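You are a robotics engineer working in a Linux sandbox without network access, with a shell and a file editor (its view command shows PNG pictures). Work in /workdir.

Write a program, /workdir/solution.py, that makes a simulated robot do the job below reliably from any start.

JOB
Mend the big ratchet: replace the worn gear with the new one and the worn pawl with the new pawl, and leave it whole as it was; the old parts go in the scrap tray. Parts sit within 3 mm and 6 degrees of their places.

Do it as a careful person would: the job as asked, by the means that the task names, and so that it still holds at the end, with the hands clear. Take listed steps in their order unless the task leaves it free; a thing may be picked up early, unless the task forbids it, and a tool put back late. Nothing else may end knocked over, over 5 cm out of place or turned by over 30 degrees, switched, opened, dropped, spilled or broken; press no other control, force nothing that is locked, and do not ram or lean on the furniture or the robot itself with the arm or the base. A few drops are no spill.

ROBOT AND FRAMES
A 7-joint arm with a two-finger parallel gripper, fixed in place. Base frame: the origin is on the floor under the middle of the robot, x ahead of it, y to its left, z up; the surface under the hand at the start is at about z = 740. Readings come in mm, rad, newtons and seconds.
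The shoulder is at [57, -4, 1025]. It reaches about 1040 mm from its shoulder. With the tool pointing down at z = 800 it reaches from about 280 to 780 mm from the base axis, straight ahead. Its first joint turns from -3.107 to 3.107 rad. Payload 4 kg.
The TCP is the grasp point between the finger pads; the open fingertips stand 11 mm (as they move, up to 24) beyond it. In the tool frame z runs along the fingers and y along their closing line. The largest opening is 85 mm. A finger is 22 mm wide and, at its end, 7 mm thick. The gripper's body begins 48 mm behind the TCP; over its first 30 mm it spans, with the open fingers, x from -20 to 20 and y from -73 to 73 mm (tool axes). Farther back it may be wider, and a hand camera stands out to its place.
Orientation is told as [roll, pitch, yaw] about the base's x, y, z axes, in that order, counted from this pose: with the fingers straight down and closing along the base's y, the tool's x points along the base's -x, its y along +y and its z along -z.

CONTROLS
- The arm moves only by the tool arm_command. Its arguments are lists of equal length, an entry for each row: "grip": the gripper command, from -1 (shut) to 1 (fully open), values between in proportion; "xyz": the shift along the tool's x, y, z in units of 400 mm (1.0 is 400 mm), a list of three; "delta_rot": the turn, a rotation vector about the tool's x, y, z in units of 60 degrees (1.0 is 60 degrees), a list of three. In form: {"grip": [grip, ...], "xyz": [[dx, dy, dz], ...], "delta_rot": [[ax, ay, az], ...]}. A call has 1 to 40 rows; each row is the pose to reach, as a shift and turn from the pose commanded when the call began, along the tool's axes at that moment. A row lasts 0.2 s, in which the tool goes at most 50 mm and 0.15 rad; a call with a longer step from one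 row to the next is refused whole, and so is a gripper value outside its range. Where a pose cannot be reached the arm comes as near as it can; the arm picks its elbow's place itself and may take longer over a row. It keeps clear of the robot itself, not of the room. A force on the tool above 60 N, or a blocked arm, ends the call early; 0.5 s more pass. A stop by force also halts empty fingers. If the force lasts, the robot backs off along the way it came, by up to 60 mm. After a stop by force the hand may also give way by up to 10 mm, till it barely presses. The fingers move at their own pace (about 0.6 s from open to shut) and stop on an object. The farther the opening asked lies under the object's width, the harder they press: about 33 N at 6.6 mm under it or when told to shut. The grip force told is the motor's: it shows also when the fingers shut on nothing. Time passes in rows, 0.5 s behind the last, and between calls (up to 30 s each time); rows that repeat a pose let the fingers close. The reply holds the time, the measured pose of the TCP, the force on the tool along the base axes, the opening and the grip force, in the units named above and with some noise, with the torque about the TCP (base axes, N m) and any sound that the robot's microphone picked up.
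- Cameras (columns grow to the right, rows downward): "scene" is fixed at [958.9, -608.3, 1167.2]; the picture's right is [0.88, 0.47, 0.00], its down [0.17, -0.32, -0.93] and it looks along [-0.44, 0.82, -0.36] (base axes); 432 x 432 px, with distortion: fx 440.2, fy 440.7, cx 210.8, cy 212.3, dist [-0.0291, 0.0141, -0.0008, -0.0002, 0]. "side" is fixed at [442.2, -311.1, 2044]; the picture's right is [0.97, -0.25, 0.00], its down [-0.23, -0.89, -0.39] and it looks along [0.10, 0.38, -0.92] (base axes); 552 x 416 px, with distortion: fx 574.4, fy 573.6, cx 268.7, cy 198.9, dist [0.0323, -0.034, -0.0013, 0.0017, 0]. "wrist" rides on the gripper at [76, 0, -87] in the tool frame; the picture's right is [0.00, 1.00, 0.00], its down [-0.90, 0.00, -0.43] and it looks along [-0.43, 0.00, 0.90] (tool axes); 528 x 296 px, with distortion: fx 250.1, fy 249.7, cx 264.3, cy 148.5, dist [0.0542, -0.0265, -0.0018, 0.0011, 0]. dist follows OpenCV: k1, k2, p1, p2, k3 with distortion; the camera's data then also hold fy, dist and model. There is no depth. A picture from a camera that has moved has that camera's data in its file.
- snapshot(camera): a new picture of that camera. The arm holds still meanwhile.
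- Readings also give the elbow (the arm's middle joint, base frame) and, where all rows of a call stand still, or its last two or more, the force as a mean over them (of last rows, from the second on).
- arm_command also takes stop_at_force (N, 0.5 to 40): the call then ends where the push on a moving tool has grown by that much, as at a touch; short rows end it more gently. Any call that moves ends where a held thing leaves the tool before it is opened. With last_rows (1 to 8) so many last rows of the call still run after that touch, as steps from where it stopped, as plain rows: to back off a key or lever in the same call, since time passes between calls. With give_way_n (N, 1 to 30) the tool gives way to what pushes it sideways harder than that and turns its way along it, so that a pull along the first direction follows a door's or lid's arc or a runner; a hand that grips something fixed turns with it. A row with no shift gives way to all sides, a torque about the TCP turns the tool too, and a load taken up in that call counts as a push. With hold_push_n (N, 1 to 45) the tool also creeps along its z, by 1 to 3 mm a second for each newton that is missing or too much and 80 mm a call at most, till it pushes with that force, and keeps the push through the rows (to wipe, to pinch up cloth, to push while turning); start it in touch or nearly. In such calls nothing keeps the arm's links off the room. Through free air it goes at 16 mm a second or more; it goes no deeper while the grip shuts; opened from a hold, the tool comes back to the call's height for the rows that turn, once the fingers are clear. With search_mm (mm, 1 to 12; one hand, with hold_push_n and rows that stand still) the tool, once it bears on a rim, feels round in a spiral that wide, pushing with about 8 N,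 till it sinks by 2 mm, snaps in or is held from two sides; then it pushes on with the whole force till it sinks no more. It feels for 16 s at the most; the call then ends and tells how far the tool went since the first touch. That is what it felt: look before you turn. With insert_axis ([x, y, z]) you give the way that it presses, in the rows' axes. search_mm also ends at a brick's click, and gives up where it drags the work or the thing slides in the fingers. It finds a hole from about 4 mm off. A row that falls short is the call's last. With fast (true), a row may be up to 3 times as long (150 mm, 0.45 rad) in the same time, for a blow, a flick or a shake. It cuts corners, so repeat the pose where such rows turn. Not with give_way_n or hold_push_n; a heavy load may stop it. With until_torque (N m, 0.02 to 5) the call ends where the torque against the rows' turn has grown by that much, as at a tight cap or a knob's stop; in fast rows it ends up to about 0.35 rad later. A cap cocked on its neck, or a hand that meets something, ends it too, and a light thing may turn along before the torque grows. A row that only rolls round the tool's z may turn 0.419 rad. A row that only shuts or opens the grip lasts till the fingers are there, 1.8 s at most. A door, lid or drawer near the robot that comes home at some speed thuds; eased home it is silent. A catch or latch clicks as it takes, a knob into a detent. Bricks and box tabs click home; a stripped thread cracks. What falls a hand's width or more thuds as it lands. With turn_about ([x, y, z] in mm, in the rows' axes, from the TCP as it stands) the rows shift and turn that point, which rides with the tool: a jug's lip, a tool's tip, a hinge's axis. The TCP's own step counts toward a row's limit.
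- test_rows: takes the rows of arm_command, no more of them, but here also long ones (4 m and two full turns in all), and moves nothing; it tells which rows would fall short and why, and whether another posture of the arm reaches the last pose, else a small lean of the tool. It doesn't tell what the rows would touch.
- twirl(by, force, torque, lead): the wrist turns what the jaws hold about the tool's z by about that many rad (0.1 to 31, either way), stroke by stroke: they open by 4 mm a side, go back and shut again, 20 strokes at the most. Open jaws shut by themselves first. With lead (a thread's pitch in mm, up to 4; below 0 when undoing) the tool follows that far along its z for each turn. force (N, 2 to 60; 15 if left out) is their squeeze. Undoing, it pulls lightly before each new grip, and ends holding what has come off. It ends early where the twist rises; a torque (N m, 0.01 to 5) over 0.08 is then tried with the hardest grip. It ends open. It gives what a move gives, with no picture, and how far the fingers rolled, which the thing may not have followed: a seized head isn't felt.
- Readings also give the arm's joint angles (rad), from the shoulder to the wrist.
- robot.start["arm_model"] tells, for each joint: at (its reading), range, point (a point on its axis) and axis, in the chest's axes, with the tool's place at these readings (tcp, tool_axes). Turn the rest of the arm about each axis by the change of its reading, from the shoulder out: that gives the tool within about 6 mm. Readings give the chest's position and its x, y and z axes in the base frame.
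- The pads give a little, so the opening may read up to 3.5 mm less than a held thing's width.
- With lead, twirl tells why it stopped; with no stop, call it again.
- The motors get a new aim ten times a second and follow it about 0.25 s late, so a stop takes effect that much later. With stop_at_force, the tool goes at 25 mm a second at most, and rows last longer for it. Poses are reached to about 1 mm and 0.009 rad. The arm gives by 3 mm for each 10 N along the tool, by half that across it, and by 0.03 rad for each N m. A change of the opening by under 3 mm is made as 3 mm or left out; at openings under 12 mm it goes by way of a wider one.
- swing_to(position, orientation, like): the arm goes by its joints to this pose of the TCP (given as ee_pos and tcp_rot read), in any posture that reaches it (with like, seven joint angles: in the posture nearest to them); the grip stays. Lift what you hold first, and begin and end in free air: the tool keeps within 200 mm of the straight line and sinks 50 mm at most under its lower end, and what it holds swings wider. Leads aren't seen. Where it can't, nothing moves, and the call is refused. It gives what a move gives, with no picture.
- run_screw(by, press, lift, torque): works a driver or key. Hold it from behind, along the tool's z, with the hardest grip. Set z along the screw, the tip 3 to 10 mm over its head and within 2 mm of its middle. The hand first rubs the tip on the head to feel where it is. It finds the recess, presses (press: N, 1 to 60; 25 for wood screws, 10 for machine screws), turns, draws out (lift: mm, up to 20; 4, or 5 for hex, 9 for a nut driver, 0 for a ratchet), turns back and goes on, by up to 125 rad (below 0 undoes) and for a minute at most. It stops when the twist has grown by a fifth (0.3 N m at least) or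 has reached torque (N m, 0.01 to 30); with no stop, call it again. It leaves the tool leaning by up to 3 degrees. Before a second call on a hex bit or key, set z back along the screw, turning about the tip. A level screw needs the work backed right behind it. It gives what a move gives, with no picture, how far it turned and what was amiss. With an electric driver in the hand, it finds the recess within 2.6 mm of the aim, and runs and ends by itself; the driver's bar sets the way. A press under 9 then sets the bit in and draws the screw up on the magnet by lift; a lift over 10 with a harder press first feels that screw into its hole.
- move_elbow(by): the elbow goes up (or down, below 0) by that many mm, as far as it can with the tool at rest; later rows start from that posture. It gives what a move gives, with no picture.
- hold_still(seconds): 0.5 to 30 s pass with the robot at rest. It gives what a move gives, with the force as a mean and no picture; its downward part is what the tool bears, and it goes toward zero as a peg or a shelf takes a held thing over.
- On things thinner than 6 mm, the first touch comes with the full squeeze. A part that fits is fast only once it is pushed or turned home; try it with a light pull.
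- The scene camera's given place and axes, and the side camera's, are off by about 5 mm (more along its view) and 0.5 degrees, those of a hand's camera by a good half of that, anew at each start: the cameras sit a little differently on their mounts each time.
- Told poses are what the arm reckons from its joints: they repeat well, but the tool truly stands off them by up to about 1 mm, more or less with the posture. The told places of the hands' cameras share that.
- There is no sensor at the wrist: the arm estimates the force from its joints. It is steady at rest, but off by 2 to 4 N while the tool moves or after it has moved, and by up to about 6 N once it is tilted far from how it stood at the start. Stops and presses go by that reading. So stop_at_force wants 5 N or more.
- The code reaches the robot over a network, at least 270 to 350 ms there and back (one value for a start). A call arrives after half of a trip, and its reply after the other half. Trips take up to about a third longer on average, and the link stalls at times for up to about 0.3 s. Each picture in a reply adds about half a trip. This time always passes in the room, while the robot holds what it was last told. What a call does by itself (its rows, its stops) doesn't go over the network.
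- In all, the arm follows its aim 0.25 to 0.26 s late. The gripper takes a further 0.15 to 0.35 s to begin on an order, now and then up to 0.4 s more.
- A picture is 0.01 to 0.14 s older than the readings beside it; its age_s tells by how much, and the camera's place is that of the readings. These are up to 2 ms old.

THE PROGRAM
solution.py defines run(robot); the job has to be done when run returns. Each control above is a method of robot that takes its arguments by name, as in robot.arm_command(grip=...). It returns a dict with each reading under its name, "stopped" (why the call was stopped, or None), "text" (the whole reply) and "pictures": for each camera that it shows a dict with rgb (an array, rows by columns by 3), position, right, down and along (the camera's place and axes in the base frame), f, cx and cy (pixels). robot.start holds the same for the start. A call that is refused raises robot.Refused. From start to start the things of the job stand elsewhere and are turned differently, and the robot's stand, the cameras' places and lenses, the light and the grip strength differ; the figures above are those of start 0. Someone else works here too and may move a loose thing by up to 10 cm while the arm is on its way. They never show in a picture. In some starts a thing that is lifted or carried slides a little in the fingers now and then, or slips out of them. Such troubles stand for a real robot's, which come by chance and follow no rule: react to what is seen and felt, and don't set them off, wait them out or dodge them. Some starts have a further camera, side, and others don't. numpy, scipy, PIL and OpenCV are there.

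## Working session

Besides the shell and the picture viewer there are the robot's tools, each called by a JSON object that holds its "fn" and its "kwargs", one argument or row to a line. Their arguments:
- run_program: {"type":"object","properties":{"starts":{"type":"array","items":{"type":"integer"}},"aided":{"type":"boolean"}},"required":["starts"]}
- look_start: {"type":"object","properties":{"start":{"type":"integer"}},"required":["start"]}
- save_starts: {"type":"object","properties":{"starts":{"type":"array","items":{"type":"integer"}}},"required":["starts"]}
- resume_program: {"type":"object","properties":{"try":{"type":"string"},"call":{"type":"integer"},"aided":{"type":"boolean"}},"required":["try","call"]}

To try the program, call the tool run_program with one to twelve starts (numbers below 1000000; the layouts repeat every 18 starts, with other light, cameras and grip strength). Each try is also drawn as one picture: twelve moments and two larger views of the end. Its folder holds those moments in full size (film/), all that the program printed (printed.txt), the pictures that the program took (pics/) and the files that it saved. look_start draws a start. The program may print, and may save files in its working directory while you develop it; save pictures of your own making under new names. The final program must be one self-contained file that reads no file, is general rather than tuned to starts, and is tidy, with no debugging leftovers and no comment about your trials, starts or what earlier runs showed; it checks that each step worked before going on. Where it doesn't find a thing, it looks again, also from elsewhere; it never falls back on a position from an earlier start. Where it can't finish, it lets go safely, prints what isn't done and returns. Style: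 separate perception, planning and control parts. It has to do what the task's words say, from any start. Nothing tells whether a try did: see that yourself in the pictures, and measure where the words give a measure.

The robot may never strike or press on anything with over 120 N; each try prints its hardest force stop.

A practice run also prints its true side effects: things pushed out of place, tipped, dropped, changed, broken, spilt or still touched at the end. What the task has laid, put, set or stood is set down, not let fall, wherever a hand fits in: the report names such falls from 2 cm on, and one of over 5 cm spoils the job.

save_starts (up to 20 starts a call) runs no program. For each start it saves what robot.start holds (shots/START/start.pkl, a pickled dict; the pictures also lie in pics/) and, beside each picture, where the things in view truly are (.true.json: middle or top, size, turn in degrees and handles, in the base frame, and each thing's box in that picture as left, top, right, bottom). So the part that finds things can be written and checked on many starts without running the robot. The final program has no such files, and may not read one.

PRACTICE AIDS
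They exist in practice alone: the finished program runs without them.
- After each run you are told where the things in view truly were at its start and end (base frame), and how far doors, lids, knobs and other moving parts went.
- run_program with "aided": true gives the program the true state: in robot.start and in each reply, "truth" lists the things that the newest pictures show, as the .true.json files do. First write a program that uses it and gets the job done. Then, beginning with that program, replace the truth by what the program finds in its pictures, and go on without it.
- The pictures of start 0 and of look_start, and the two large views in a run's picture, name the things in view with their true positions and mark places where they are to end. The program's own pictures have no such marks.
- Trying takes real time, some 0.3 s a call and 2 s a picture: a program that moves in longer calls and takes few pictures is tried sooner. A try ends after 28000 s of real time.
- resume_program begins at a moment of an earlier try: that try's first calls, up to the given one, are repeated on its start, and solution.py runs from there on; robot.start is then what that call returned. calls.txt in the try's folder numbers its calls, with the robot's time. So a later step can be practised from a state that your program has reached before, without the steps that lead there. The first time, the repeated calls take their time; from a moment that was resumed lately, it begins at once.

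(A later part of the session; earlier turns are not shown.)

```bash
cd /workdir; cat build.sh; wc -l src/*; cat src/s0_head.py src/s1_geometry.py
```

```text
#!/bin/bash
cd /workdir; if [ "$1" = final ]; then cat src/s*.py > solution.py; else cat src/s*.py dev/hook.py "$@" > solution.py; fi; python3 -m py_compile solution.py
   15 src/s0_head.py
  396 src/s1_geometry.py
  371 src/s2_perception.py
  308 src/s3_planning.py
  125 src/s4_control.py
  456 src/s5_job.py
 1671 total
"""Mend the big ratchet: swap its worn gear and pawl for the new ones and close it again.

The order is that of the leaflet: cover, gear and pawl out; pawl, gear and cover in.
Lengths are in mm and angles in rad. A pose is a 4 x 4 matrix in the base frame.
The parts of this file: geometry, perception, planning, control, and the job itself.
"""
import contextlib
import copy
from dataclasses import dataclass

import cv2
import numpy as np
from scipy import ndimage
from scipy.spatial.transform import Rotation


# ======================================================================================
# Geometry: poses, the hand, and the shapes of the things
# ======================================================================================

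UP = np.array([0.0, 0.0, 1.0])
FINGERS_DOWN = np.diag([-1.0, 1.0, -1.0])
CAMERA_IN_TOOL = np.array([76.0, 0.0, -87.0])
FULL_OPENING = 85.0
BENCH_HEIGHT = 740.0        # as told; the job measures it by touch

# In the ratchet's frame the origin is on the bench under the gear, x along the handle.
POCKET_FLOOR = 17.0
HOUSING_TOP = 36.0
COVER_THICKNESS = 8.0
PAWL_OFFSET = 33.0
TRAY_FLOOR = 4.0


def pose(position=(0.0, 0.0, 0.0), yaw=0.0, pitch=0.0, roll=0.0):
    result = np.eye(4)
    result[:3, :3] = Rotation.from_euler("xyz", [roll, pitch, yaw]).as_matrix()
    result[:3, 3] = position
    return result


def tool_pose(position, yaw, pitch=0.0, roll=0.0):
    """The pose of the TCP, with the angles counted from fingers straight down."""
    result = pose(position, yaw, pitch, roll)
    result[:3, :3] = result[:3, :3] @ FINGERS_DOWN
    return result


def twisted(start, twist):
    """A pose shifted by twist[:3] and turned about its origin by twist[3:], in base axes."""
    result = start.copy()
    result[:3, :3] = Rotation.from_rotvec(twist[3:]).as_matrix() @ start[:3, :3]
    result[:3, 3] += twist[:3]
    return result


def raised(start, by):
    return pose(by * UP) @ start


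def at_height(start, z):
    return raised(start, z - start[2, 3])


def apply(frame, points):
    return np.asarray(points, float) @ frame[:3, :3].T + frame[:3, 3]


def yaw_of(frame):
    """The turn about the vertical, read from the y axis, which a tool's pitch leaves level."""
    return float(np.arctan2(-frame[0, 1], frame[1, 1]))


def tilt_of(frame):
    return float(np.arccos(np.clip(frame[2, 2], -1.0, 1.0)))


def wrapped(angle):
    return (angle + np.pi) % (2 * np.pi) - np.pi


def heading(angle):
    return np.array([np.cos(angle), np.sin(angle), 0.0])


def gap(one, other):
    """The level distance between two poses."""
    return float(np.linalg.norm(one[:2, 3] - other[:2, 3]))


def angle_between(one, other):
    return float(Rotation.from_matrix(one[:3, :3].T @ other[:3, :3]).magnitude())


def turns_of(start, count, sweep=2 * np.pi):
    """A pose turned about the vertical through its origin, in even steps."""
    return [twisted(start, np.r_[np.zeros(5), sweep * i / count]) for i in range(count)]


def finger_reach(opening):
    """How far the fingertips stand beyond the TCP; they swing on parallel links."""
    link, spread = 57.5, 37.0
    swing = spread - (FULL_OPENING - opening) / 2
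    return 11.7 + np.sqrt(link ** 2 - swing ** 2) - np.sqrt(link ** 2 - spread ** 2)


def finger_boxes(opening):
    """Pads, knuckles and links as (lowest corner, highest corner) in the tool frame."""
    half, tip = opening / 2, finger_reach(opening)
    one_side = [((-11, half, tip - 38), (11, half + 7, tip)),
                ((-8, half, tip - 38), (8, half + 13, tip - 4)),
                ((-14, half, tip - 58), (14, half + 16, tip - 33)),
                ((-19, half / 2, -78), (19, half + 12, tip - 52)),
                ((-8, half, -78), (8, half + 32, tip - 50))]
    mirror = np.array([1, -1, 1])
    return [(np.array(a) * flip, np.array(b) * flip) for a, b in one_side for flip in (1, mirror)]


def box_points(corner, opposite, spacing):
    axes = [np.linspace(a, b, int(abs(b - a) / spacing) + 2) for a, b in zip(corner, opposite)]
    return np.stack(np.meshgrid(*axes), -1).reshape(-1, 3)


def hand_points(opening):
    """Points that fill the fingers and, with a margin, the body, camera and wrist (tool frame)."""
    bulk = [((-46, -46, -170), (46, 46, -74)), ((44, -30, -180), (108, 30, -62)),
            ((-58, -58, -370), (58, 58, -170))]
    return np.vstack([box_points(a, b, 7.0) for a, b in finger_boxes(opening)]
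                     + [box_points(a, b, 24.0) for a, b in bulk])


def circle(radius, x=0.0, corners=40):
    angles = np.linspace(0, 2 * np.pi, corners, endpoint=False)
    return np.column_stack([x + radius * np.cos(angles), radius * np.sin(angles)])


def rectangle(x_low, x_high, half_width):
    return mirrored([(x_high, half_width), (x_low, half_width)])


def mirrored(upper_half):
    """A counter-clockwise outline from its half above the x axis, given from right to left."""
    half = np.array(upper_half, float)
    return np.vstack([half, half[::-1] * [1, -1]])


def hull(*outlines):
    return cv2.convexHull(np.vstack(outlines).astype(np.float32))[:, 0].astype(float)


def along_outline(outline, spacing):
    """Evenly spaced points of a closed outline, with its direction there."""
    sides = np.roll(outline, -1, 0) - outline
    lengths = np.linalg.norm(sides, axis=1)
    starts = np.cumsum(lengths) - lengths
    count = max(8, int(lengths.sum() / spacing))
    way = (np.arange(count) + 0.5) * lengths.sum() / count
    side = np.searchsorted(starts, way) - 1
    directions = sides[side] / lengths[side, None]
    return outline[side] + directions * (way - starts[side])[:, None], directions


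def on_level(points, z):
    return np.column_stack([points, np.full(len(points), float(z))])


def inside(outline, points):
    contour = outline.astype(np.float32)
    return np.array([cv2.pointPolygonTest(contour, (x, y), False) > 0
                     for x, y in points.tolist()], bool)


@dataclass
class Prism:
    """An upright convex block; holes are outlines in its top and bottom."""
    outline: np.ndarray
    low: float
    high: float
    colour: str
    holes: tuple = ()

    def corners(self):
        return np.vstack([on_level(self.outline, self.low), on_level(self.outline, self.high)])

    def side_normals(self):
        sides = np.roll(self.outline, -1, 0) - self.outline
        return on_level(sides[:, ::-1] * [1, -1] / np.linalg.norm(sides, axis=1)[:, None], 0)

    def hides(self, points, eye):
        """Which lines of sight from the points to the eye pass through the block."""
        normals = np.vstack([self.side_normals(), UP, -UP])
        limits = np.r_[np.sum(normals[:-2, :2] * self.outline, 1), self.high, -self.low] - 0.25
        beyond = points @ normals.T - limits
        rate = (eye - points) @ normals.T
        rate[np.abs(rate) < 1e-9] = 1e-9
        crossing = -beyond / rate
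        enters = np.where(rate < 0, crossing, 0.0).max(1)
        leaves = np.where(rate > 0, crossing, 1.0).min(1)
        return np.maximum(enters, 0.0) < leaves

    def face_points(self, spacing):
        """Points on all faces, and the outward normals there."""
        low, high = self.outline.min(0), self.outline.max(0)
        grid = np.mgrid[low[0] + spacing / 2:high[0]:spacing, low[1] + spacing / 2:high[1]:spacing]
        flat = grid.reshape(2, -1).T
        flat = flat[inside(self.outline, flat)]
        for hole in self.holes:
            flat = flat[~inside(hole, flat)]
        points = [on_level(flat, self.high), on_level(flat, self.low)]
        normals = [np.tile(UP, (len(flat), 1)), np.tile(-UP, (len(flat), 1))]
        rim, directions = along_outline(self.outline, spacing)
        for z in self.levels(spacing):
            points.append(on_level(rim, z))
            normals.append(on_level(directions[:, ::-1] * [1, -1], 0))
        return np.vstack(points), np.vstack(normals)

    def rim_points(self, spacing):
        """Points on the level edges, and the directions of the edges there."""
        rims = [(self.outline, self.high), (self.outline, self.low)]
        rims += [(hole, z) for hole in self.holes for z in (self.high, self.low)]
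        samples = [(along_outline(outline, spacing), z) for outline, z in rims]
        return (np.vstack([on_level(points, z) for (points, _), z in samples]),
                np.vstack([on_level(directions, 0) for (_, directions), _ in samples]))

    def flank_points(self, eye, spacing):
        """Points on the upright edges that bound the block as seen from the eye."""
        facing = np.sum(self.side_normals()[:, :2] * (eye[:2] - self.outline), 1) > 0
        corners = self.outline[facing != np.roll(facing, 1)]
        return np.vstack([on_level(corners, z) for z in self.levels(spacing)])

    def levels(self, spacing):
        count = max(1, int((self.high - self.low) / spacing))
        return self.low + (np.arange(count) + 0.5) * (self.high - self.low) / count

    def placed(self, x, z):
        shift = np.array([x, 0.0])
        return Prism(self.outline + shift, self.low + z, self.high + z, self.colour,
                     tuple(hole + shift for hole in self.holes))


class Shape:
    """A rigid thing made of prisms, with sample points on its edges and faces."""

    def __init__(self, prisms, spacing=1.5):
        self.prisms, self.spacing = prisms, spacing
        rims = [prism.rim_points(spacing) for prism in prisms]
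        faces = [prism.face_points(1.5 * spacing) for prism in prisms]
        self.rims, self.rim_directions = (np.vstack(part) for part in zip(*rims))
        self.faces, self.normals = (np.vstack(part) for part in zip(*faces))
        self.colours = np.concatenate([[prism.colour] * len(points)
                                       for prism, (points, _) in zip(prisms, faces)])
        self.corners = np.vstack([prism.corners() for prism in prisms])
        self.middle = (self.corners.min(0) + self.corners.max(0)) / 2
        self.height = float(self.corners[:, 2].max())

    def in_sight(self, points, eye):
        return ~np.any([prism.hides(points, eye) for prism in self.prisms], axis=0)

    def edges_seen(self, placed, eye):
        """The edge points that an eye sees and their directions, in the shape's frame."""
        eye = apply(np.linalg.inv(placed), eye)
        flanks = np.vstack([prism.flank_points(eye, self.spacing) for prism in self.prisms])
        points = np.vstack([self.rims, flanks])
        directions = np.vstack([self.rim_directions, np.tile(UP, (len(flanks), 1))])
        seen = self.in_sight(points, eye)
        return points[seen], directions[seen]

    def faces_seen(self, placed, eye):
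        """Face points whose colour can be foretold: points, colours and apparent areas.

        Steel looks grey only where it mirrors the room; elsewhere it mirrors the bench.
        """
        eye = apply(np.linalg.inv(placed), eye)
        rays = (eye - self.faces) / np.linalg.norm(eye - self.faces, axis=1)[:, None]
        facing = np.sum(rays * self.normals, 1)
        mirrored_up = (2 * facing[:, None] * self.normals - rays) @ placed[2, :3]
        told = (facing > 0.1) & (self.colours != "wood")
        told &= (self.colours != "grey") | (mirrored_up > 0.2)
        told[told] = self.in_sight(self.faces[told], eye)
        return self.faces[told], self.colours[told], facing[told]


def gear_prisms(colour):
    return [Prism(circle(18.3), 0, 19, colour), Prism(circle(13.9), 19, 27, colour),
            Prism(rectangle(-9.4, 9.4, 9.4), 27, 50, colour)]


def pawl_prisms(colour):
    body = mirrored([(9.4, 4.1), (4.0, 9.0), (-11.0, 12.0)])
    return [Prism(body, 0, 19, colour), Prism(circle(5.8, corners=20), 19, 43, colour)]


HEAD_OUTLINE = hull(circle(27.3), circle(18.3, 35.0))
POCKET_OUTLINE = mirrored([(42.9, 4.6), (37.4, 9.5), (20.6, 12.6)]
                          + [19.7 * heading(a)[:2] for a in np.linspace(0.55, 3.07, 20)])
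COVER_PRISM = Prism(HEAD_OUTLINE, 0, COVER_THICKNESS, "grey",
                    (circle(14.6), circle(7.4, PAWL_OFFSET, 24)))
BLOCK_PRISM = Prism(rectangle(-34.5, 62.5, 35.5), 0, 12, "wood")
HOUSING_PRISM = Prism(HEAD_OUTLINE, 12, HOUSING_TOP, "grey", (POCKET_OUTLINE,))
HANDLE_PRISMS = [Prism(rectangle(54, 310, 11), 13, 35, "grey"),
                 Prism(rectangle(310, 442, 14), 10, 38, "grey"),
                 Prism(rectangle(114, 146, 40), 0, 22, "wood"),
                 Prism(rectangle(244, 276, 40), 0, 22, "wood")]


def closed_head_prisms(colour):
    square, pin = gear_prisms(colour)[2], pawl_prisms(colour)[1]
    return [BLOCK_PRISM, HOUSING_PRISM, COVER_PRISM.placed(0, HOUSING_TOP),
            square.placed(0, POCKET_FLOOR), pin.placed(PAWL_OFFSET, POCKET_FLOOR)]


WORN_HEAD = Shape(closed_head_prisms("rust"))
MENDED_HEAD = Shape(closed_head_prisms("grey"))
EMPTY_HEAD = Shape([BLOCK_PRISM, HOUSING_PRISM])
RATCHET = Shape([BLOCK_PRISM, HOUSING_PRISM, Prism(HEAD_OUTLINE, 12, POCKET_FLOOR, "grey")]
                + HANDLE_PRISMS, 2.5)
TRAY_INSIDE = rectangle(-57.5, 57.5, 70)
TRAY = Shape([Prism(rectangle(-61.5, 61.5, 74), 0, 32, "red")], 5.0)
HOLLOW_TRAY = Shape([Prism(rectangle(-61.5, 61.5, 74), 0, 32, "red", (TRAY_INSIDE,)),
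                     Prism(TRAY_INSIDE, 0, TRAY_FLOOR, "red")], 2.5)


@dataclass
class Pinch:
    """A spot on a part's axis by which it can be held."""
    height: float
    width: float            # between the pads
    turns: int              # into how many even turns about the axis the grips fall


@dataclass(eq=False)
class Part:
    """A loose part of the ratchet, and how it is held and seated."""
    name: str
    shape: Shape
    colour: str
    seat: np.ndarray        # its pose in the ratchet's frame
    pinches: tuple          # the first is the one to work with
    tip_height: float       # of the fingertips over its foot, when it is held standing
    symmetry: int           # how often it looks the same in a full turn

    @property
    def flat(self):
        return self.shape.height < 10


def gear(name, colour):
    return Part(name, Shape(gear_prisms(colour), 1.3), colour, pose([0, 0, POCKET_FLOOR]),
                (Pinch(43.0, 19.0, 4), Pinch(9.5, 37.0, 24)), tip_height=29.0, symmetry=4)


def pawl(name, colour):
    return Part(name, Shape(pawl_prisms(colour), 1.0), colour, pose([PAWL_OFFSET, 0, POCKET_FLOOR]),
                (Pinch(35.5, 12.0, 36), Pinch(9.5, 22.0, 4)), tip_height=21.0, symmetry=1)


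WORN_GEAR, NEW_GEAR = gear("worn gear", "rust"), gear("new gear", "grey")
WORN_PAWL, NEW_PAWL = pawl("worn pawl", "rust"), pawl("new pawl", "grey")
COVER = Part("cover", Shape([COVER_PRISM]), "grey", pose([0, 0, HOUSING_TOP]),
             (Pinch(4.0, 55.0, 2),), tip_height=1.5, symmetry=1)


class Relief:
    """Heights on a square grid over the bench; its rows run along y."""
    CELL = 2.0
    SIZE = 500

    def __init__(self, middle, heights):
        self.middle = middle
        self.corner = middle[:2] - self.CELL * self.SIZE / 2
        self.heights = np.array(np.broadcast_to(heights, (self.SIZE, self.SIZE)), np.float32)

    def points(self):
        """The middles of all cells, at their heights."""
        line = self.CELL * np.arange(self.SIZE)
        return np.dstack([*np.meshgrid(line + self.corner[0], line + self.corner[1]), self.heights])

    def cells(self, points):
        places = np.rint((points[..., :2] - self.corner) / self.CELL)
        return np.clip(places, 0, self.SIZE - 1).astype(np.int32)

    def under(self, points):
        cells = self.cells(points)
        return self.heights[cells[..., 1], cells[..., 0]]

    def add(self, shape, placed):
        for prism in shape.prisms:
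            corners = apply(placed, prism.corners())
            mask = np.zeros(self.heights.shape, np.uint8)
            cv2.fillConvexPoly(mask, cv2.convexHull(self.cells(corners)), 1)
            for hole in prism.holes:
                cv2.fillPoly(mask, [self.cells(apply(placed, on_level(hole, prism.high)))], 0)
            self.heights[mask > 0] = np.maximum(self.heights[mask > 0], corners[:, 2].max())

    def widened(self, by):
        """The relief with every thing wider by some mm, or narrower if that is below 0."""
        size = 2 * round(abs(by) / self.CELL) + 1
        disc = cv2.getStructuringElement(cv2.MORPH_ELLIPSE, (size, size))
        return Relief(self.middle, (cv2.dilate if by > 0 else cv2.erode)(self.heights, disc))

    def sloped(self, steepness):
        """The relief with its walls turned into steep slopes, so that nearness shows as height."""
        heights = self.heights
        for _ in range(8):
            around = cv2.dilate(heights, np.ones((3, 3), np.uint8))
            heights = np.maximum(heights, around - steepness * self.CELL)
        return Relief(self.middle, heights)

    def clearance(self, points):
        """How far the points along the last but one axis could sink before one of them touches."""
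        return (points[..., 2] - self.under(points)).min(-1)
```

```bash
cd /workdir; cat src/s2_perception.py
```

```text
# ======================================================================================
# Perception: colour classes, and fitting the shapes to pictures
# ======================================================================================

# Log colour ratios (red to green, green to blue) counted from those of the bench's wood.
# They change little with shadow, exposure or a camera's colour cast.
PALETTE = {"wood": (0.01, 0.01), "grey": (-0.18, -0.31), "cloth": (-0.2, -0.05),
           "rust": (0.25, 0.02), "red": (0.7, -0.25)}


def colour_shares(rgb):
    """For each colour of the palette, how much each pixel has of it (0 to 1)."""
    logs = np.log(cv2.GaussianBlur(rgb.astype(np.float32), (0, 0), 0.9) + 5.0)
    warmth, yellowness = logs[..., 0] - logs[..., 1], logs[..., 1] - logs[..., 2]
    wood = (warmth > 0.03) & (warmth < 0.3) & (yellowness > 0.2) & (logs[..., 1] > 3.8)
    reference = [np.median(ratio[wood]) if wood.sum() > 500 else usual
                 for ratio, usual in ((warmth, 0.15), (yellowness, 0.35))]
    distances = np.stack([np.hypot(warmth - reference[0] - a, yellowness - reference[1] - b)
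                          for a, b in PALETTE.values()])
    distances[list(PALETTE).index("cloth")] += 0.04
    weights = np.exp((distances.min(0) - distances) / 0.04)
    return dict(zip(PALETTE, (weights / weights.sum(0)).astype(np.float32)))


def sample(image, pixels):
    """An image's values at any array of (column, row) places, interpolated."""
    flat = pixels.reshape(-1, 2).astype(np.float32)
    width = 4096
    padded = np.zeros((-(-max(len(flat), 1) // width) * width, 2), np.float32)
    padded[:len(flat)] = flat
    values = cv2.remap(image, padded.reshape(-1, width, 2), None, cv2.INTER_LINEAR)
    return values.reshape(len(padded), -1)[:len(flat)].reshape(pixels.shape[:-1] + image.shape[2:])


class View:
    """One picture with its camera, its colours and its edges.

    mount is a twist in the camera's axes that corrects its told pose. It is shared by all
    views of a camera. tool and opening, if given, tell where the fingers cover the picture.
    """

    def __init__(self, picture, mount, tool=None, opening=None):
        self.told = np.eye(4)
        self.told[:3] = np.column_stack([picture[key] for key in
                                         ("right", "down", "along", "position")])
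        self.mount, self.tool = mount, tool
        self.focal = np.array([picture["f"], picture.get("fy", picture["f"])], float)
        self.centre = np.array([picture["cx"], picture["cy"]], float)
        self.distortion = np.array(picture.get("dist", np.zeros(5)), float)
        self.colours = colour_shares(picture["rgb"])
        self.measure_edges(picture["rgb"])
        self.usable = np.zeros(picture["rgb"].shape[:2], np.float32)
        self.usable[2:-2, 2:-2] = 1
        if tool is not None:
            self.mask_fingers(opening)

    def measure_edges(self, rgb):
        logs = cv2.GaussianBlur(np.log(rgb.astype(np.float32) + 16.0), (0, 0), 0.7)
        red, green, blue = cv2.split(logs)
        channels = cv2.merge([logs.mean(2), 1.5 * (red - green), 1.5 * (green - blue)])
        self.slope_x = cv2.Scharr(channels, cv2.CV_32F, 1, 0) / 32
        self.slope_y = cv2.Scharr(channels, cv2.CV_32F, 0, 1) / 32
        xx, yy = (self.slope_x ** 2).sum(2), (self.slope_y ** 2).sum(2)
        xy = (self.slope_x * self.slope_y).sum(2)
        # The edges' directions as doubled angles, so that their polarity does not count.
        field = cv2.merge([xx - yy, 2 * xy]) / (xx + yy + 0.04 ** 2)[..., None]
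        self.edge_field = cv2.GaussianBlur(field, (0, 0), 0.8)

    def mask_fingers(self, opening):
        fingers = np.zeros(self.usable.shape, np.uint8)
        for corner, opposite in finger_boxes(opening):
            self.paint(fingers, apply(self.tool, box_points(corner, opposite, 6.0)))
        self.usable[cv2.dilate(fingers, np.ones((5, 5), np.uint8)) > 0] = 0

    def paint(self, mask, points):
        """Mark in a mask what a convex body with these points covers."""
        pixels, ahead = self.project(points)
        if ahead.sum() > 2:
            cv2.fillConvexPoly(mask, cv2.convexHull(pixels[ahead].round().astype(np.int32)), 1)

    def covered(self, known, colour=None):
        """The pixels of known things (pairs of a shape and its pose), or of one colour of them."""
        mask = np.zeros(self.usable.shape, np.uint8)
        for shape, placed in known:
            for prism in shape.prisms:
                if colour in (None, prism.colour):
                    self.paint(mask, apply(placed, prism.rim_points(4.0)[0]))
        return cv2.dilate(mask, np.ones((5, 5), np.uint8)) > 0

    def apart_from(self, known, blur=0.0):
        """This view with the edges and colours of known things toned down, and maybe blurred."""
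        outlines = np.zeros(self.usable.shape, np.uint8)
        for shape, placed in known:
            _, pixels, normals = self.edges_of(shape, placed)
            strokes = pixels[:, None] + normals[:, None, ::-1] * [[2, -2], [-2, 2]]
            cv2.polylines(outlines, strokes.round().astype(np.int32), False, 1, 3)
        view = copy.copy(self)
        view.edge_field = self.edge_field * (self.usable * (1 - 0.8 * outlines))[..., None]
        view.edge_field = view.edge_field.astype(np.float32)
        if blur:
            view.edge_field = blur * cv2.GaussianBlur(view.edge_field, (0, 0), blur)
        view.colours = {colour: np.where(self.covered(known, colour), share / 2, share)
                        for colour, share in self.colours.items()}
        return view

    def frame(self, mount=None):
        return self.told @ twisted(np.eye(4), self.mount if mount is None else mount)

    @property
    def eye(self):
        return self.frame()[:3, 3]

    def project(self, points, mount=None):
        """The pixels of points, and which of the points lie in front of the lens."""
        local = apply(np.linalg.inv(self.frame(mount)), points)
        flat = local[..., :2] / np.maximum(local[..., 2:], 1.0)
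        ahead = (local[..., 2] > 1.0) & (np.abs(flat).max(-1) < 1.4)
        x, y = np.moveaxis(np.clip(flat, -1.4, 1.4), -1, 0)
        k1, k2, p1, p2, k3 = self.distortion
        r2 = x * x + y * y
        radial = 1 + np.minimum(r2, 2.0) * (k1 + np.minimum(r2, 2.0) * (k2 + r2 * k3))
        bent = np.stack([x * radial + 2 * p1 * x * y + p2 * (r2 + 2 * x * x),
                         y * radial + p1 * (r2 + 2 * y * y) + 2 * p2 * x * y], -1)
        return bent * self.focal + self.centre, ahead

    def shows(self, points):
        pixels, ahead = self.project(points)
        return ahead & (sample(self.usable, pixels) > 0.9)

    def point_at(self, pixel, z):
        """The point at height z that a pixel shows."""
        flat = (np.array([[pixel]], float) - self.centre) / self.focal
        ray = self.frame()[:3, :3] @ np.r_[cv2.undistortPoints(flat, np.eye(3),
                                                               self.distortion)[0, 0], 1.0]
        return self.eye + ray * (z - self.eye[2]) / min(ray[2], -1e-3)

    def blobs(self, colour, z, smallest, largest, known=()):
        """Patches of a colour beside known things, taken to lie at height z: (middle, area)."""
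        mask = (self.colours[colour] * self.usable > 0.5) & ~self.covered(known, colour)
        mask = mask.astype(np.uint8)
        mask = cv2.morphologyEx(mask, cv2.MORPH_CLOSE, np.ones((3, 3), np.uint8))
        _, _, stats, middles = cv2.connectedComponentsWithStats(mask)
        found = []
        for pixels, middle in zip(stats[1:, cv2.CC_STAT_AREA], middles[1:]):
            if pixels >= 6:
                point, right, below = (self.point_at(middle + step, z)
                                       for step in ((0, 0), (1, 0), (0, 1)))
                area = pixels * abs(np.cross(right - point, below - point)[2])
                if smallest <= area <= largest:
                    found.append((point, area))
        return found

    def edges_of(self, shape, placed):
        """A shape's edge points in this picture: own frame, pixels, unit normals."""
        points, directions = shape.edges_seen(placed, self.eye)
        pixels = self.project(apply(placed, points))[0]
        tangents = self.project(apply(placed, points + 0.1 * directions))[0] - pixels
        lengths = np.linalg.norm(tangents, axis=1)
        keep = self.shows(apply(placed, points)) & (lengths > 0.35 * np.median(lengths))
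        return points[keep], pixels[keep], (tangents[:, ::-1] * [1, -1])[keep] / lengths[keep, None]

    def nearest_edges(self, pixels, normals, reach):
        """Along each normal, the offset (px) of the likeliest edge and the trust in it."""
        steps = np.arange(-reach - 1, reach + 1.01, 0.5)
        places = pixels[:, None] + steps[None, :, None] * normals[:, None]
        slope_x, slope_y = sample(self.slope_x, places), sample(self.slope_y, places)
        nx, ny = normals[:, 0, None, None], normals[:, 1, None, None]
        across = np.linalg.norm(slope_x * nx + slope_y * ny, axis=2)
        along = np.linalg.norm(slope_x * ny - slope_y * nx, axis=2)
        before, middle, after = across[:, :-2], across[:, 1:-1], across[:, 2:]
        peaks = (middle >= before) & (middle > after) & (middle > 1.2 * along[:, 1:-1])
        strength = peaks * middle ** 2 / (middle ** 2 + 0.04 ** 2)
        best = np.argmax(strength * np.exp(-(steps[1:-1] / reach) ** 2), axis=1)
        before, middle, after, strength = (values[np.arange(len(best)), best]
                                           for values in (before, middle, after, strength))
        between = 0.25 * (after - before) / np.maximum(2 * middle - before - after, 1e-6)
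        return steps[1:-1][best] + np.clip(between, -0.5, 0.5), strength


def match_scores(shape, placed, views, shifts):
    """How well a shape's edges and colours match the views, for each shift of its pose."""
    edge_sum, colour_sum = np.zeros(len(shifts)), np.zeros(len(shifts))
    edge_count = colour_area = 0.0
    for view in views:
        points, pixels, normals = view.edges_of(shape, placed)
        field = sample(view.edge_field, shifted_pixels(view, apply(placed, points), shifts))
        doubled = np.column_stack([normals[:, 0] ** 2 - normals[:, 1] ** 2,
                                   2 * normals[:, 0] * normals[:, 1]])
        edge_sum += np.einsum("snk,nk->s", field, doubled)
        edge_count += len(points)
        points, colours, areas = shape.faces_seen(placed, view.eye)
        points = apply(placed, points)
        shown = view.shows(points)
        for colour in np.unique(colours[shown]):
            chosen = shown & (colours == colour)
            shares = sample(view.colours[colour], shifted_pixels(view, points[chosen], shifts))
            colour_sum += shares @ areas[chosen]
            colour_area += areas[chosen].sum()
    return edge_sum / max(edge_count, 40.0), colour_sum / max(colour_area, 15.0)


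def shifted_pixels(view, points, shifts):
    """The pixels of points after each of the shifts; the lens's distortion is held fixed."""
    frame = view.frame()
    local = apply(np.linalg.inv(frame), points)
    bend = view.project(points)[0] - view.focal * local[:, :2] / local[:, 2:]
    moved = local.astype(np.float32) + (shifts @ frame[:3, :3]).astype(np.float32)[:, None]
    return moved[..., :2] / moved[..., 2:] * view.focal.astype(np.float32) + bend.astype(np.float32)


@dataclass
class Fit:
    """A pose found for a shape, and how well edges and colours bear it out (0 to 1)."""
    pose: np.ndarray
    edges: float
    colour: float

    @property
    def score(self):
        return self.edges * (0.5 + self.colour)


def rated(shape, placed, views):
    edges, colour = match_scores(shape, placed, views, np.zeros((1, 3)))
    return Fit(placed, float(edges[0]), float(colour[0]))


def level_shifts(radius, step):
    line = np.arange(-np.ceil(radius / step), np.ceil(radius / step) + 1) * step
    shifts = on_level(np.stack(np.meshgrid(line, line), -1).reshape(-1, 2), 0)
    return shifts[np.linalg.norm(shifts, axis=1) <= radius + 0.01]


def search(shape, guesses, views, shifts, supports=None):
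    """The best shift for each guessed pose, the best matches first.

    With a relief of supports, each shifted pose is also raised or lowered till it rests on them.
    """
    fits = []
    for guess in guesses:
        tried = shifts
        if supports:
            points = apply(guess, shape.rims[::3]) + shifts[:, None]
            tried = shifts - supports.clearance(points)[:, None] * UP
        edges, colour = match_scores(shape, guess, views, tried)
        best = int(np.argmax(edges + 0.5 * colour))
        fits.append(Fit(pose(tried[best]) @ guess, float(edges[best]), float(colour[best])))
    return sorted(fits, key=lambda fit: -fit.score)


ON_A_LEVEL = np.array([10.0, 10.0, 0.0, 0.0, 0.0, 0.3])
IN_SPACE = np.array([8.0, 8.0, 8.0, 0.3, 0.3, 0.3])
MOUNT_PLAY = np.array([3.0, 3.0, 3.0, 0.005, 0.005, 0.005])


def align(sightings, start, play, mount_play=np.zeros(6), reaches=(3.0, 2.0, 1.5, 1.5)):
    """Move a pose, and the camera's mount if it has play, until the edges lie on the pictures'.

    sightings are pairs of a shape and a view. The plays are the expected errors of the six
    parts of each twist; a part without play stays as it is. Returns the pose and the mount.
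    """
    plays = np.r_[play, mount_play]
    free = np.flatnonzero(plays)
    state = np.r_[np.zeros(6), sightings[0][1].mount]
    for reach in reaches:
        placed = twisted(start, state[:6])
        rows, misses = [np.diag(1 / plays[free])], [-state[free] / plays[free]]
        for shape, view in sightings:
            points, _, normals = view.edges_of(shape, placed)

            def pixels_at(values):
                return view.project(apply(twisted(start, values[:6]), points), values[6:])[0]

            pixels = pixels_at(state)
            offsets, trust = view.nearest_edges(pixels, normals, reach)
            rates = np.column_stack([
                np.sum((pixels_at(state + 0.01 * plays * (np.arange(12) == i)) - pixels) * normals, 1)
                / (0.01 * plays[i]) for i in free])
            weights = np.sqrt(trust / (1 + (2 * offsets / reach) ** 2) * 60 / max(len(points), 60))
            rows.append(rates * weights[:, None])
            misses.append(offsets * weights)
        state[free] += np.linalg.lstsq(np.vstack(rows), np.concatenate(misses), rcond=None)[0]
    return twisted(start, state[:6]), state[6:]


def refined(shape, start, views, play=ON_A_LEVEL, reaches=(3.0, 2.0, 1.5, 1.5)):
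    placed, _ = align([(shape, view) for view in views], start, play, reaches=reaches)
    return rated(shape, placed, views)


def best_of(fits):
    return max(fits, key=lambda fit: fit.score, default=None)


def locate(shape, guesses, views, shifts, supports=None, tries=3):
    """The best level fit of a shape near any of the guessed poses."""
    rough = search(shape, guesses, views, shifts, supports)[:tries]
    return best_of(refined(shape, fit.pose, views) for fit in rough)


def first_calibration(shape, guess, views):
    """A rough pose and mount from views taken from opposite sides, each fitted on its own."""
    own = [locate(shape, [guess], [view], level_shifts(16, 1.5)).pose for view in views]
    rows = [np.hstack([np.eye(3), -view.told[:3, :3]])[:2] for view in views]
    prior = np.hstack([np.zeros((3, 3)), 0.2 * np.eye(3)])
    solution = np.linalg.lstsq(np.vstack(rows + [prior]),
                               np.concatenate([placed[:2, 3] for placed in own] + [np.zeros(3)]),
                               rcond=None)[0]
    return pose([*solution[:2], guess[2, 3]], yaw_of(own[0])), np.r_[solution[3:], np.zeros(3)]


def find_head(view, bench_height):
    """The ratchet's head among the rust-coloured patches of a view, or None."""
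    best = best_of(locate(WORN_HEAD, turns_of(pose([*point[:2], bench_height]), 24), [view],
                          level_shifts(24, 3), tries=2)
                   for point, _ in view.blobs("rust", bench_height + 55, 150, 3000))
    return best if best and best.edges > 0.35 and best.colour > 0.5 else None


def find_tray(view, bench_height):
    """The scrap tray among the red patches of a view, or None."""
    best = best_of(locate(TRAY, turns_of(pose([*point[:2], bench_height]), 18, np.pi), [view],
                          level_shifts(48, 4), tries=2)
                   for point, _ in view.blobs("red", bench_height + 15, 5000, 60000))
    return best if best and best.edges > 0.35 and best.colour > 0.6 else None


def centred(part, turned, point):
    """A pose of a part, shifted so that the part's middle is at a point."""
    return pose(point - apply(turned, part.shape.middle)) @ turned


def find_standing(part, point, views, supports, step):
    """The best fit of a part that stands upright near a point."""
    turns = turns_of(pose(), round(72 / step / part.symmetry), 2 * np.pi / part.symmetry)
    return locate(part.shape, [centred(part, turned, point) for turned in turns], views,
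                  level_shifts(11 * step, step), supports)


def tumbled_turns(part):
    """The orientations in which a part may come to lie, in even steps."""
    step = np.radians(18)
    spins = turns_of(pose(), 20 if part.flat else 8 // part.symmetry, 2 * np.pi / part.symmetry)
    for tilt in step * np.arange(4 if part.flat else 11):
        for towards in turns_of(pose(pitch=tilt), max(1, round(2 * np.pi * np.sin(tilt) / step))):
            yield from (towards @ spin for spin in spins)


def find_tumbled(part, point, views, supports, known):
    """The best fit of a part that lies near a point in any way. The last two views look aslant."""
    coarse = Shape(part.shape.prisms, 3.5)
    rough = search(coarse, [centred(part, turned, point) for turned in tumbled_turns(part)],
                   [view.apart_from(known, 2.2) for view in views[-2:]], level_shifts(33, 3), supports)
    views = [view.apart_from(known) for view in views]
    better = sorted((refined(coarse, fit.pose, views, IN_SPACE, (7, 5, 4, 3, 2)) for fit in rough[:40]),
                    key=lambda fit: -fit.score)
    return best_of(refined(part.shape, fit.pose, views, IN_SPACE, (4, 3, 2, 2, 1.5, 1.5))
                   for fit in better[:6])


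def find_slide(part, expected, view):
    """By how many mm a held part hangs lower in the fingers than expected."""
    fit = search(part.shape, [expected], [view], np.outer(np.arange(-24, 2, 0.5), UP))[0]
    return expected[2, 3] - fit.pose[2, 3]


def bare_bench(views, points):
    """At which points of the bench's plane any of the views sees wood."""
    return np.any([view.shows(points) & (sample(view.colours["wood"], view.project(points)[0]) > 0.6)
                   for view in views], axis=0)
```

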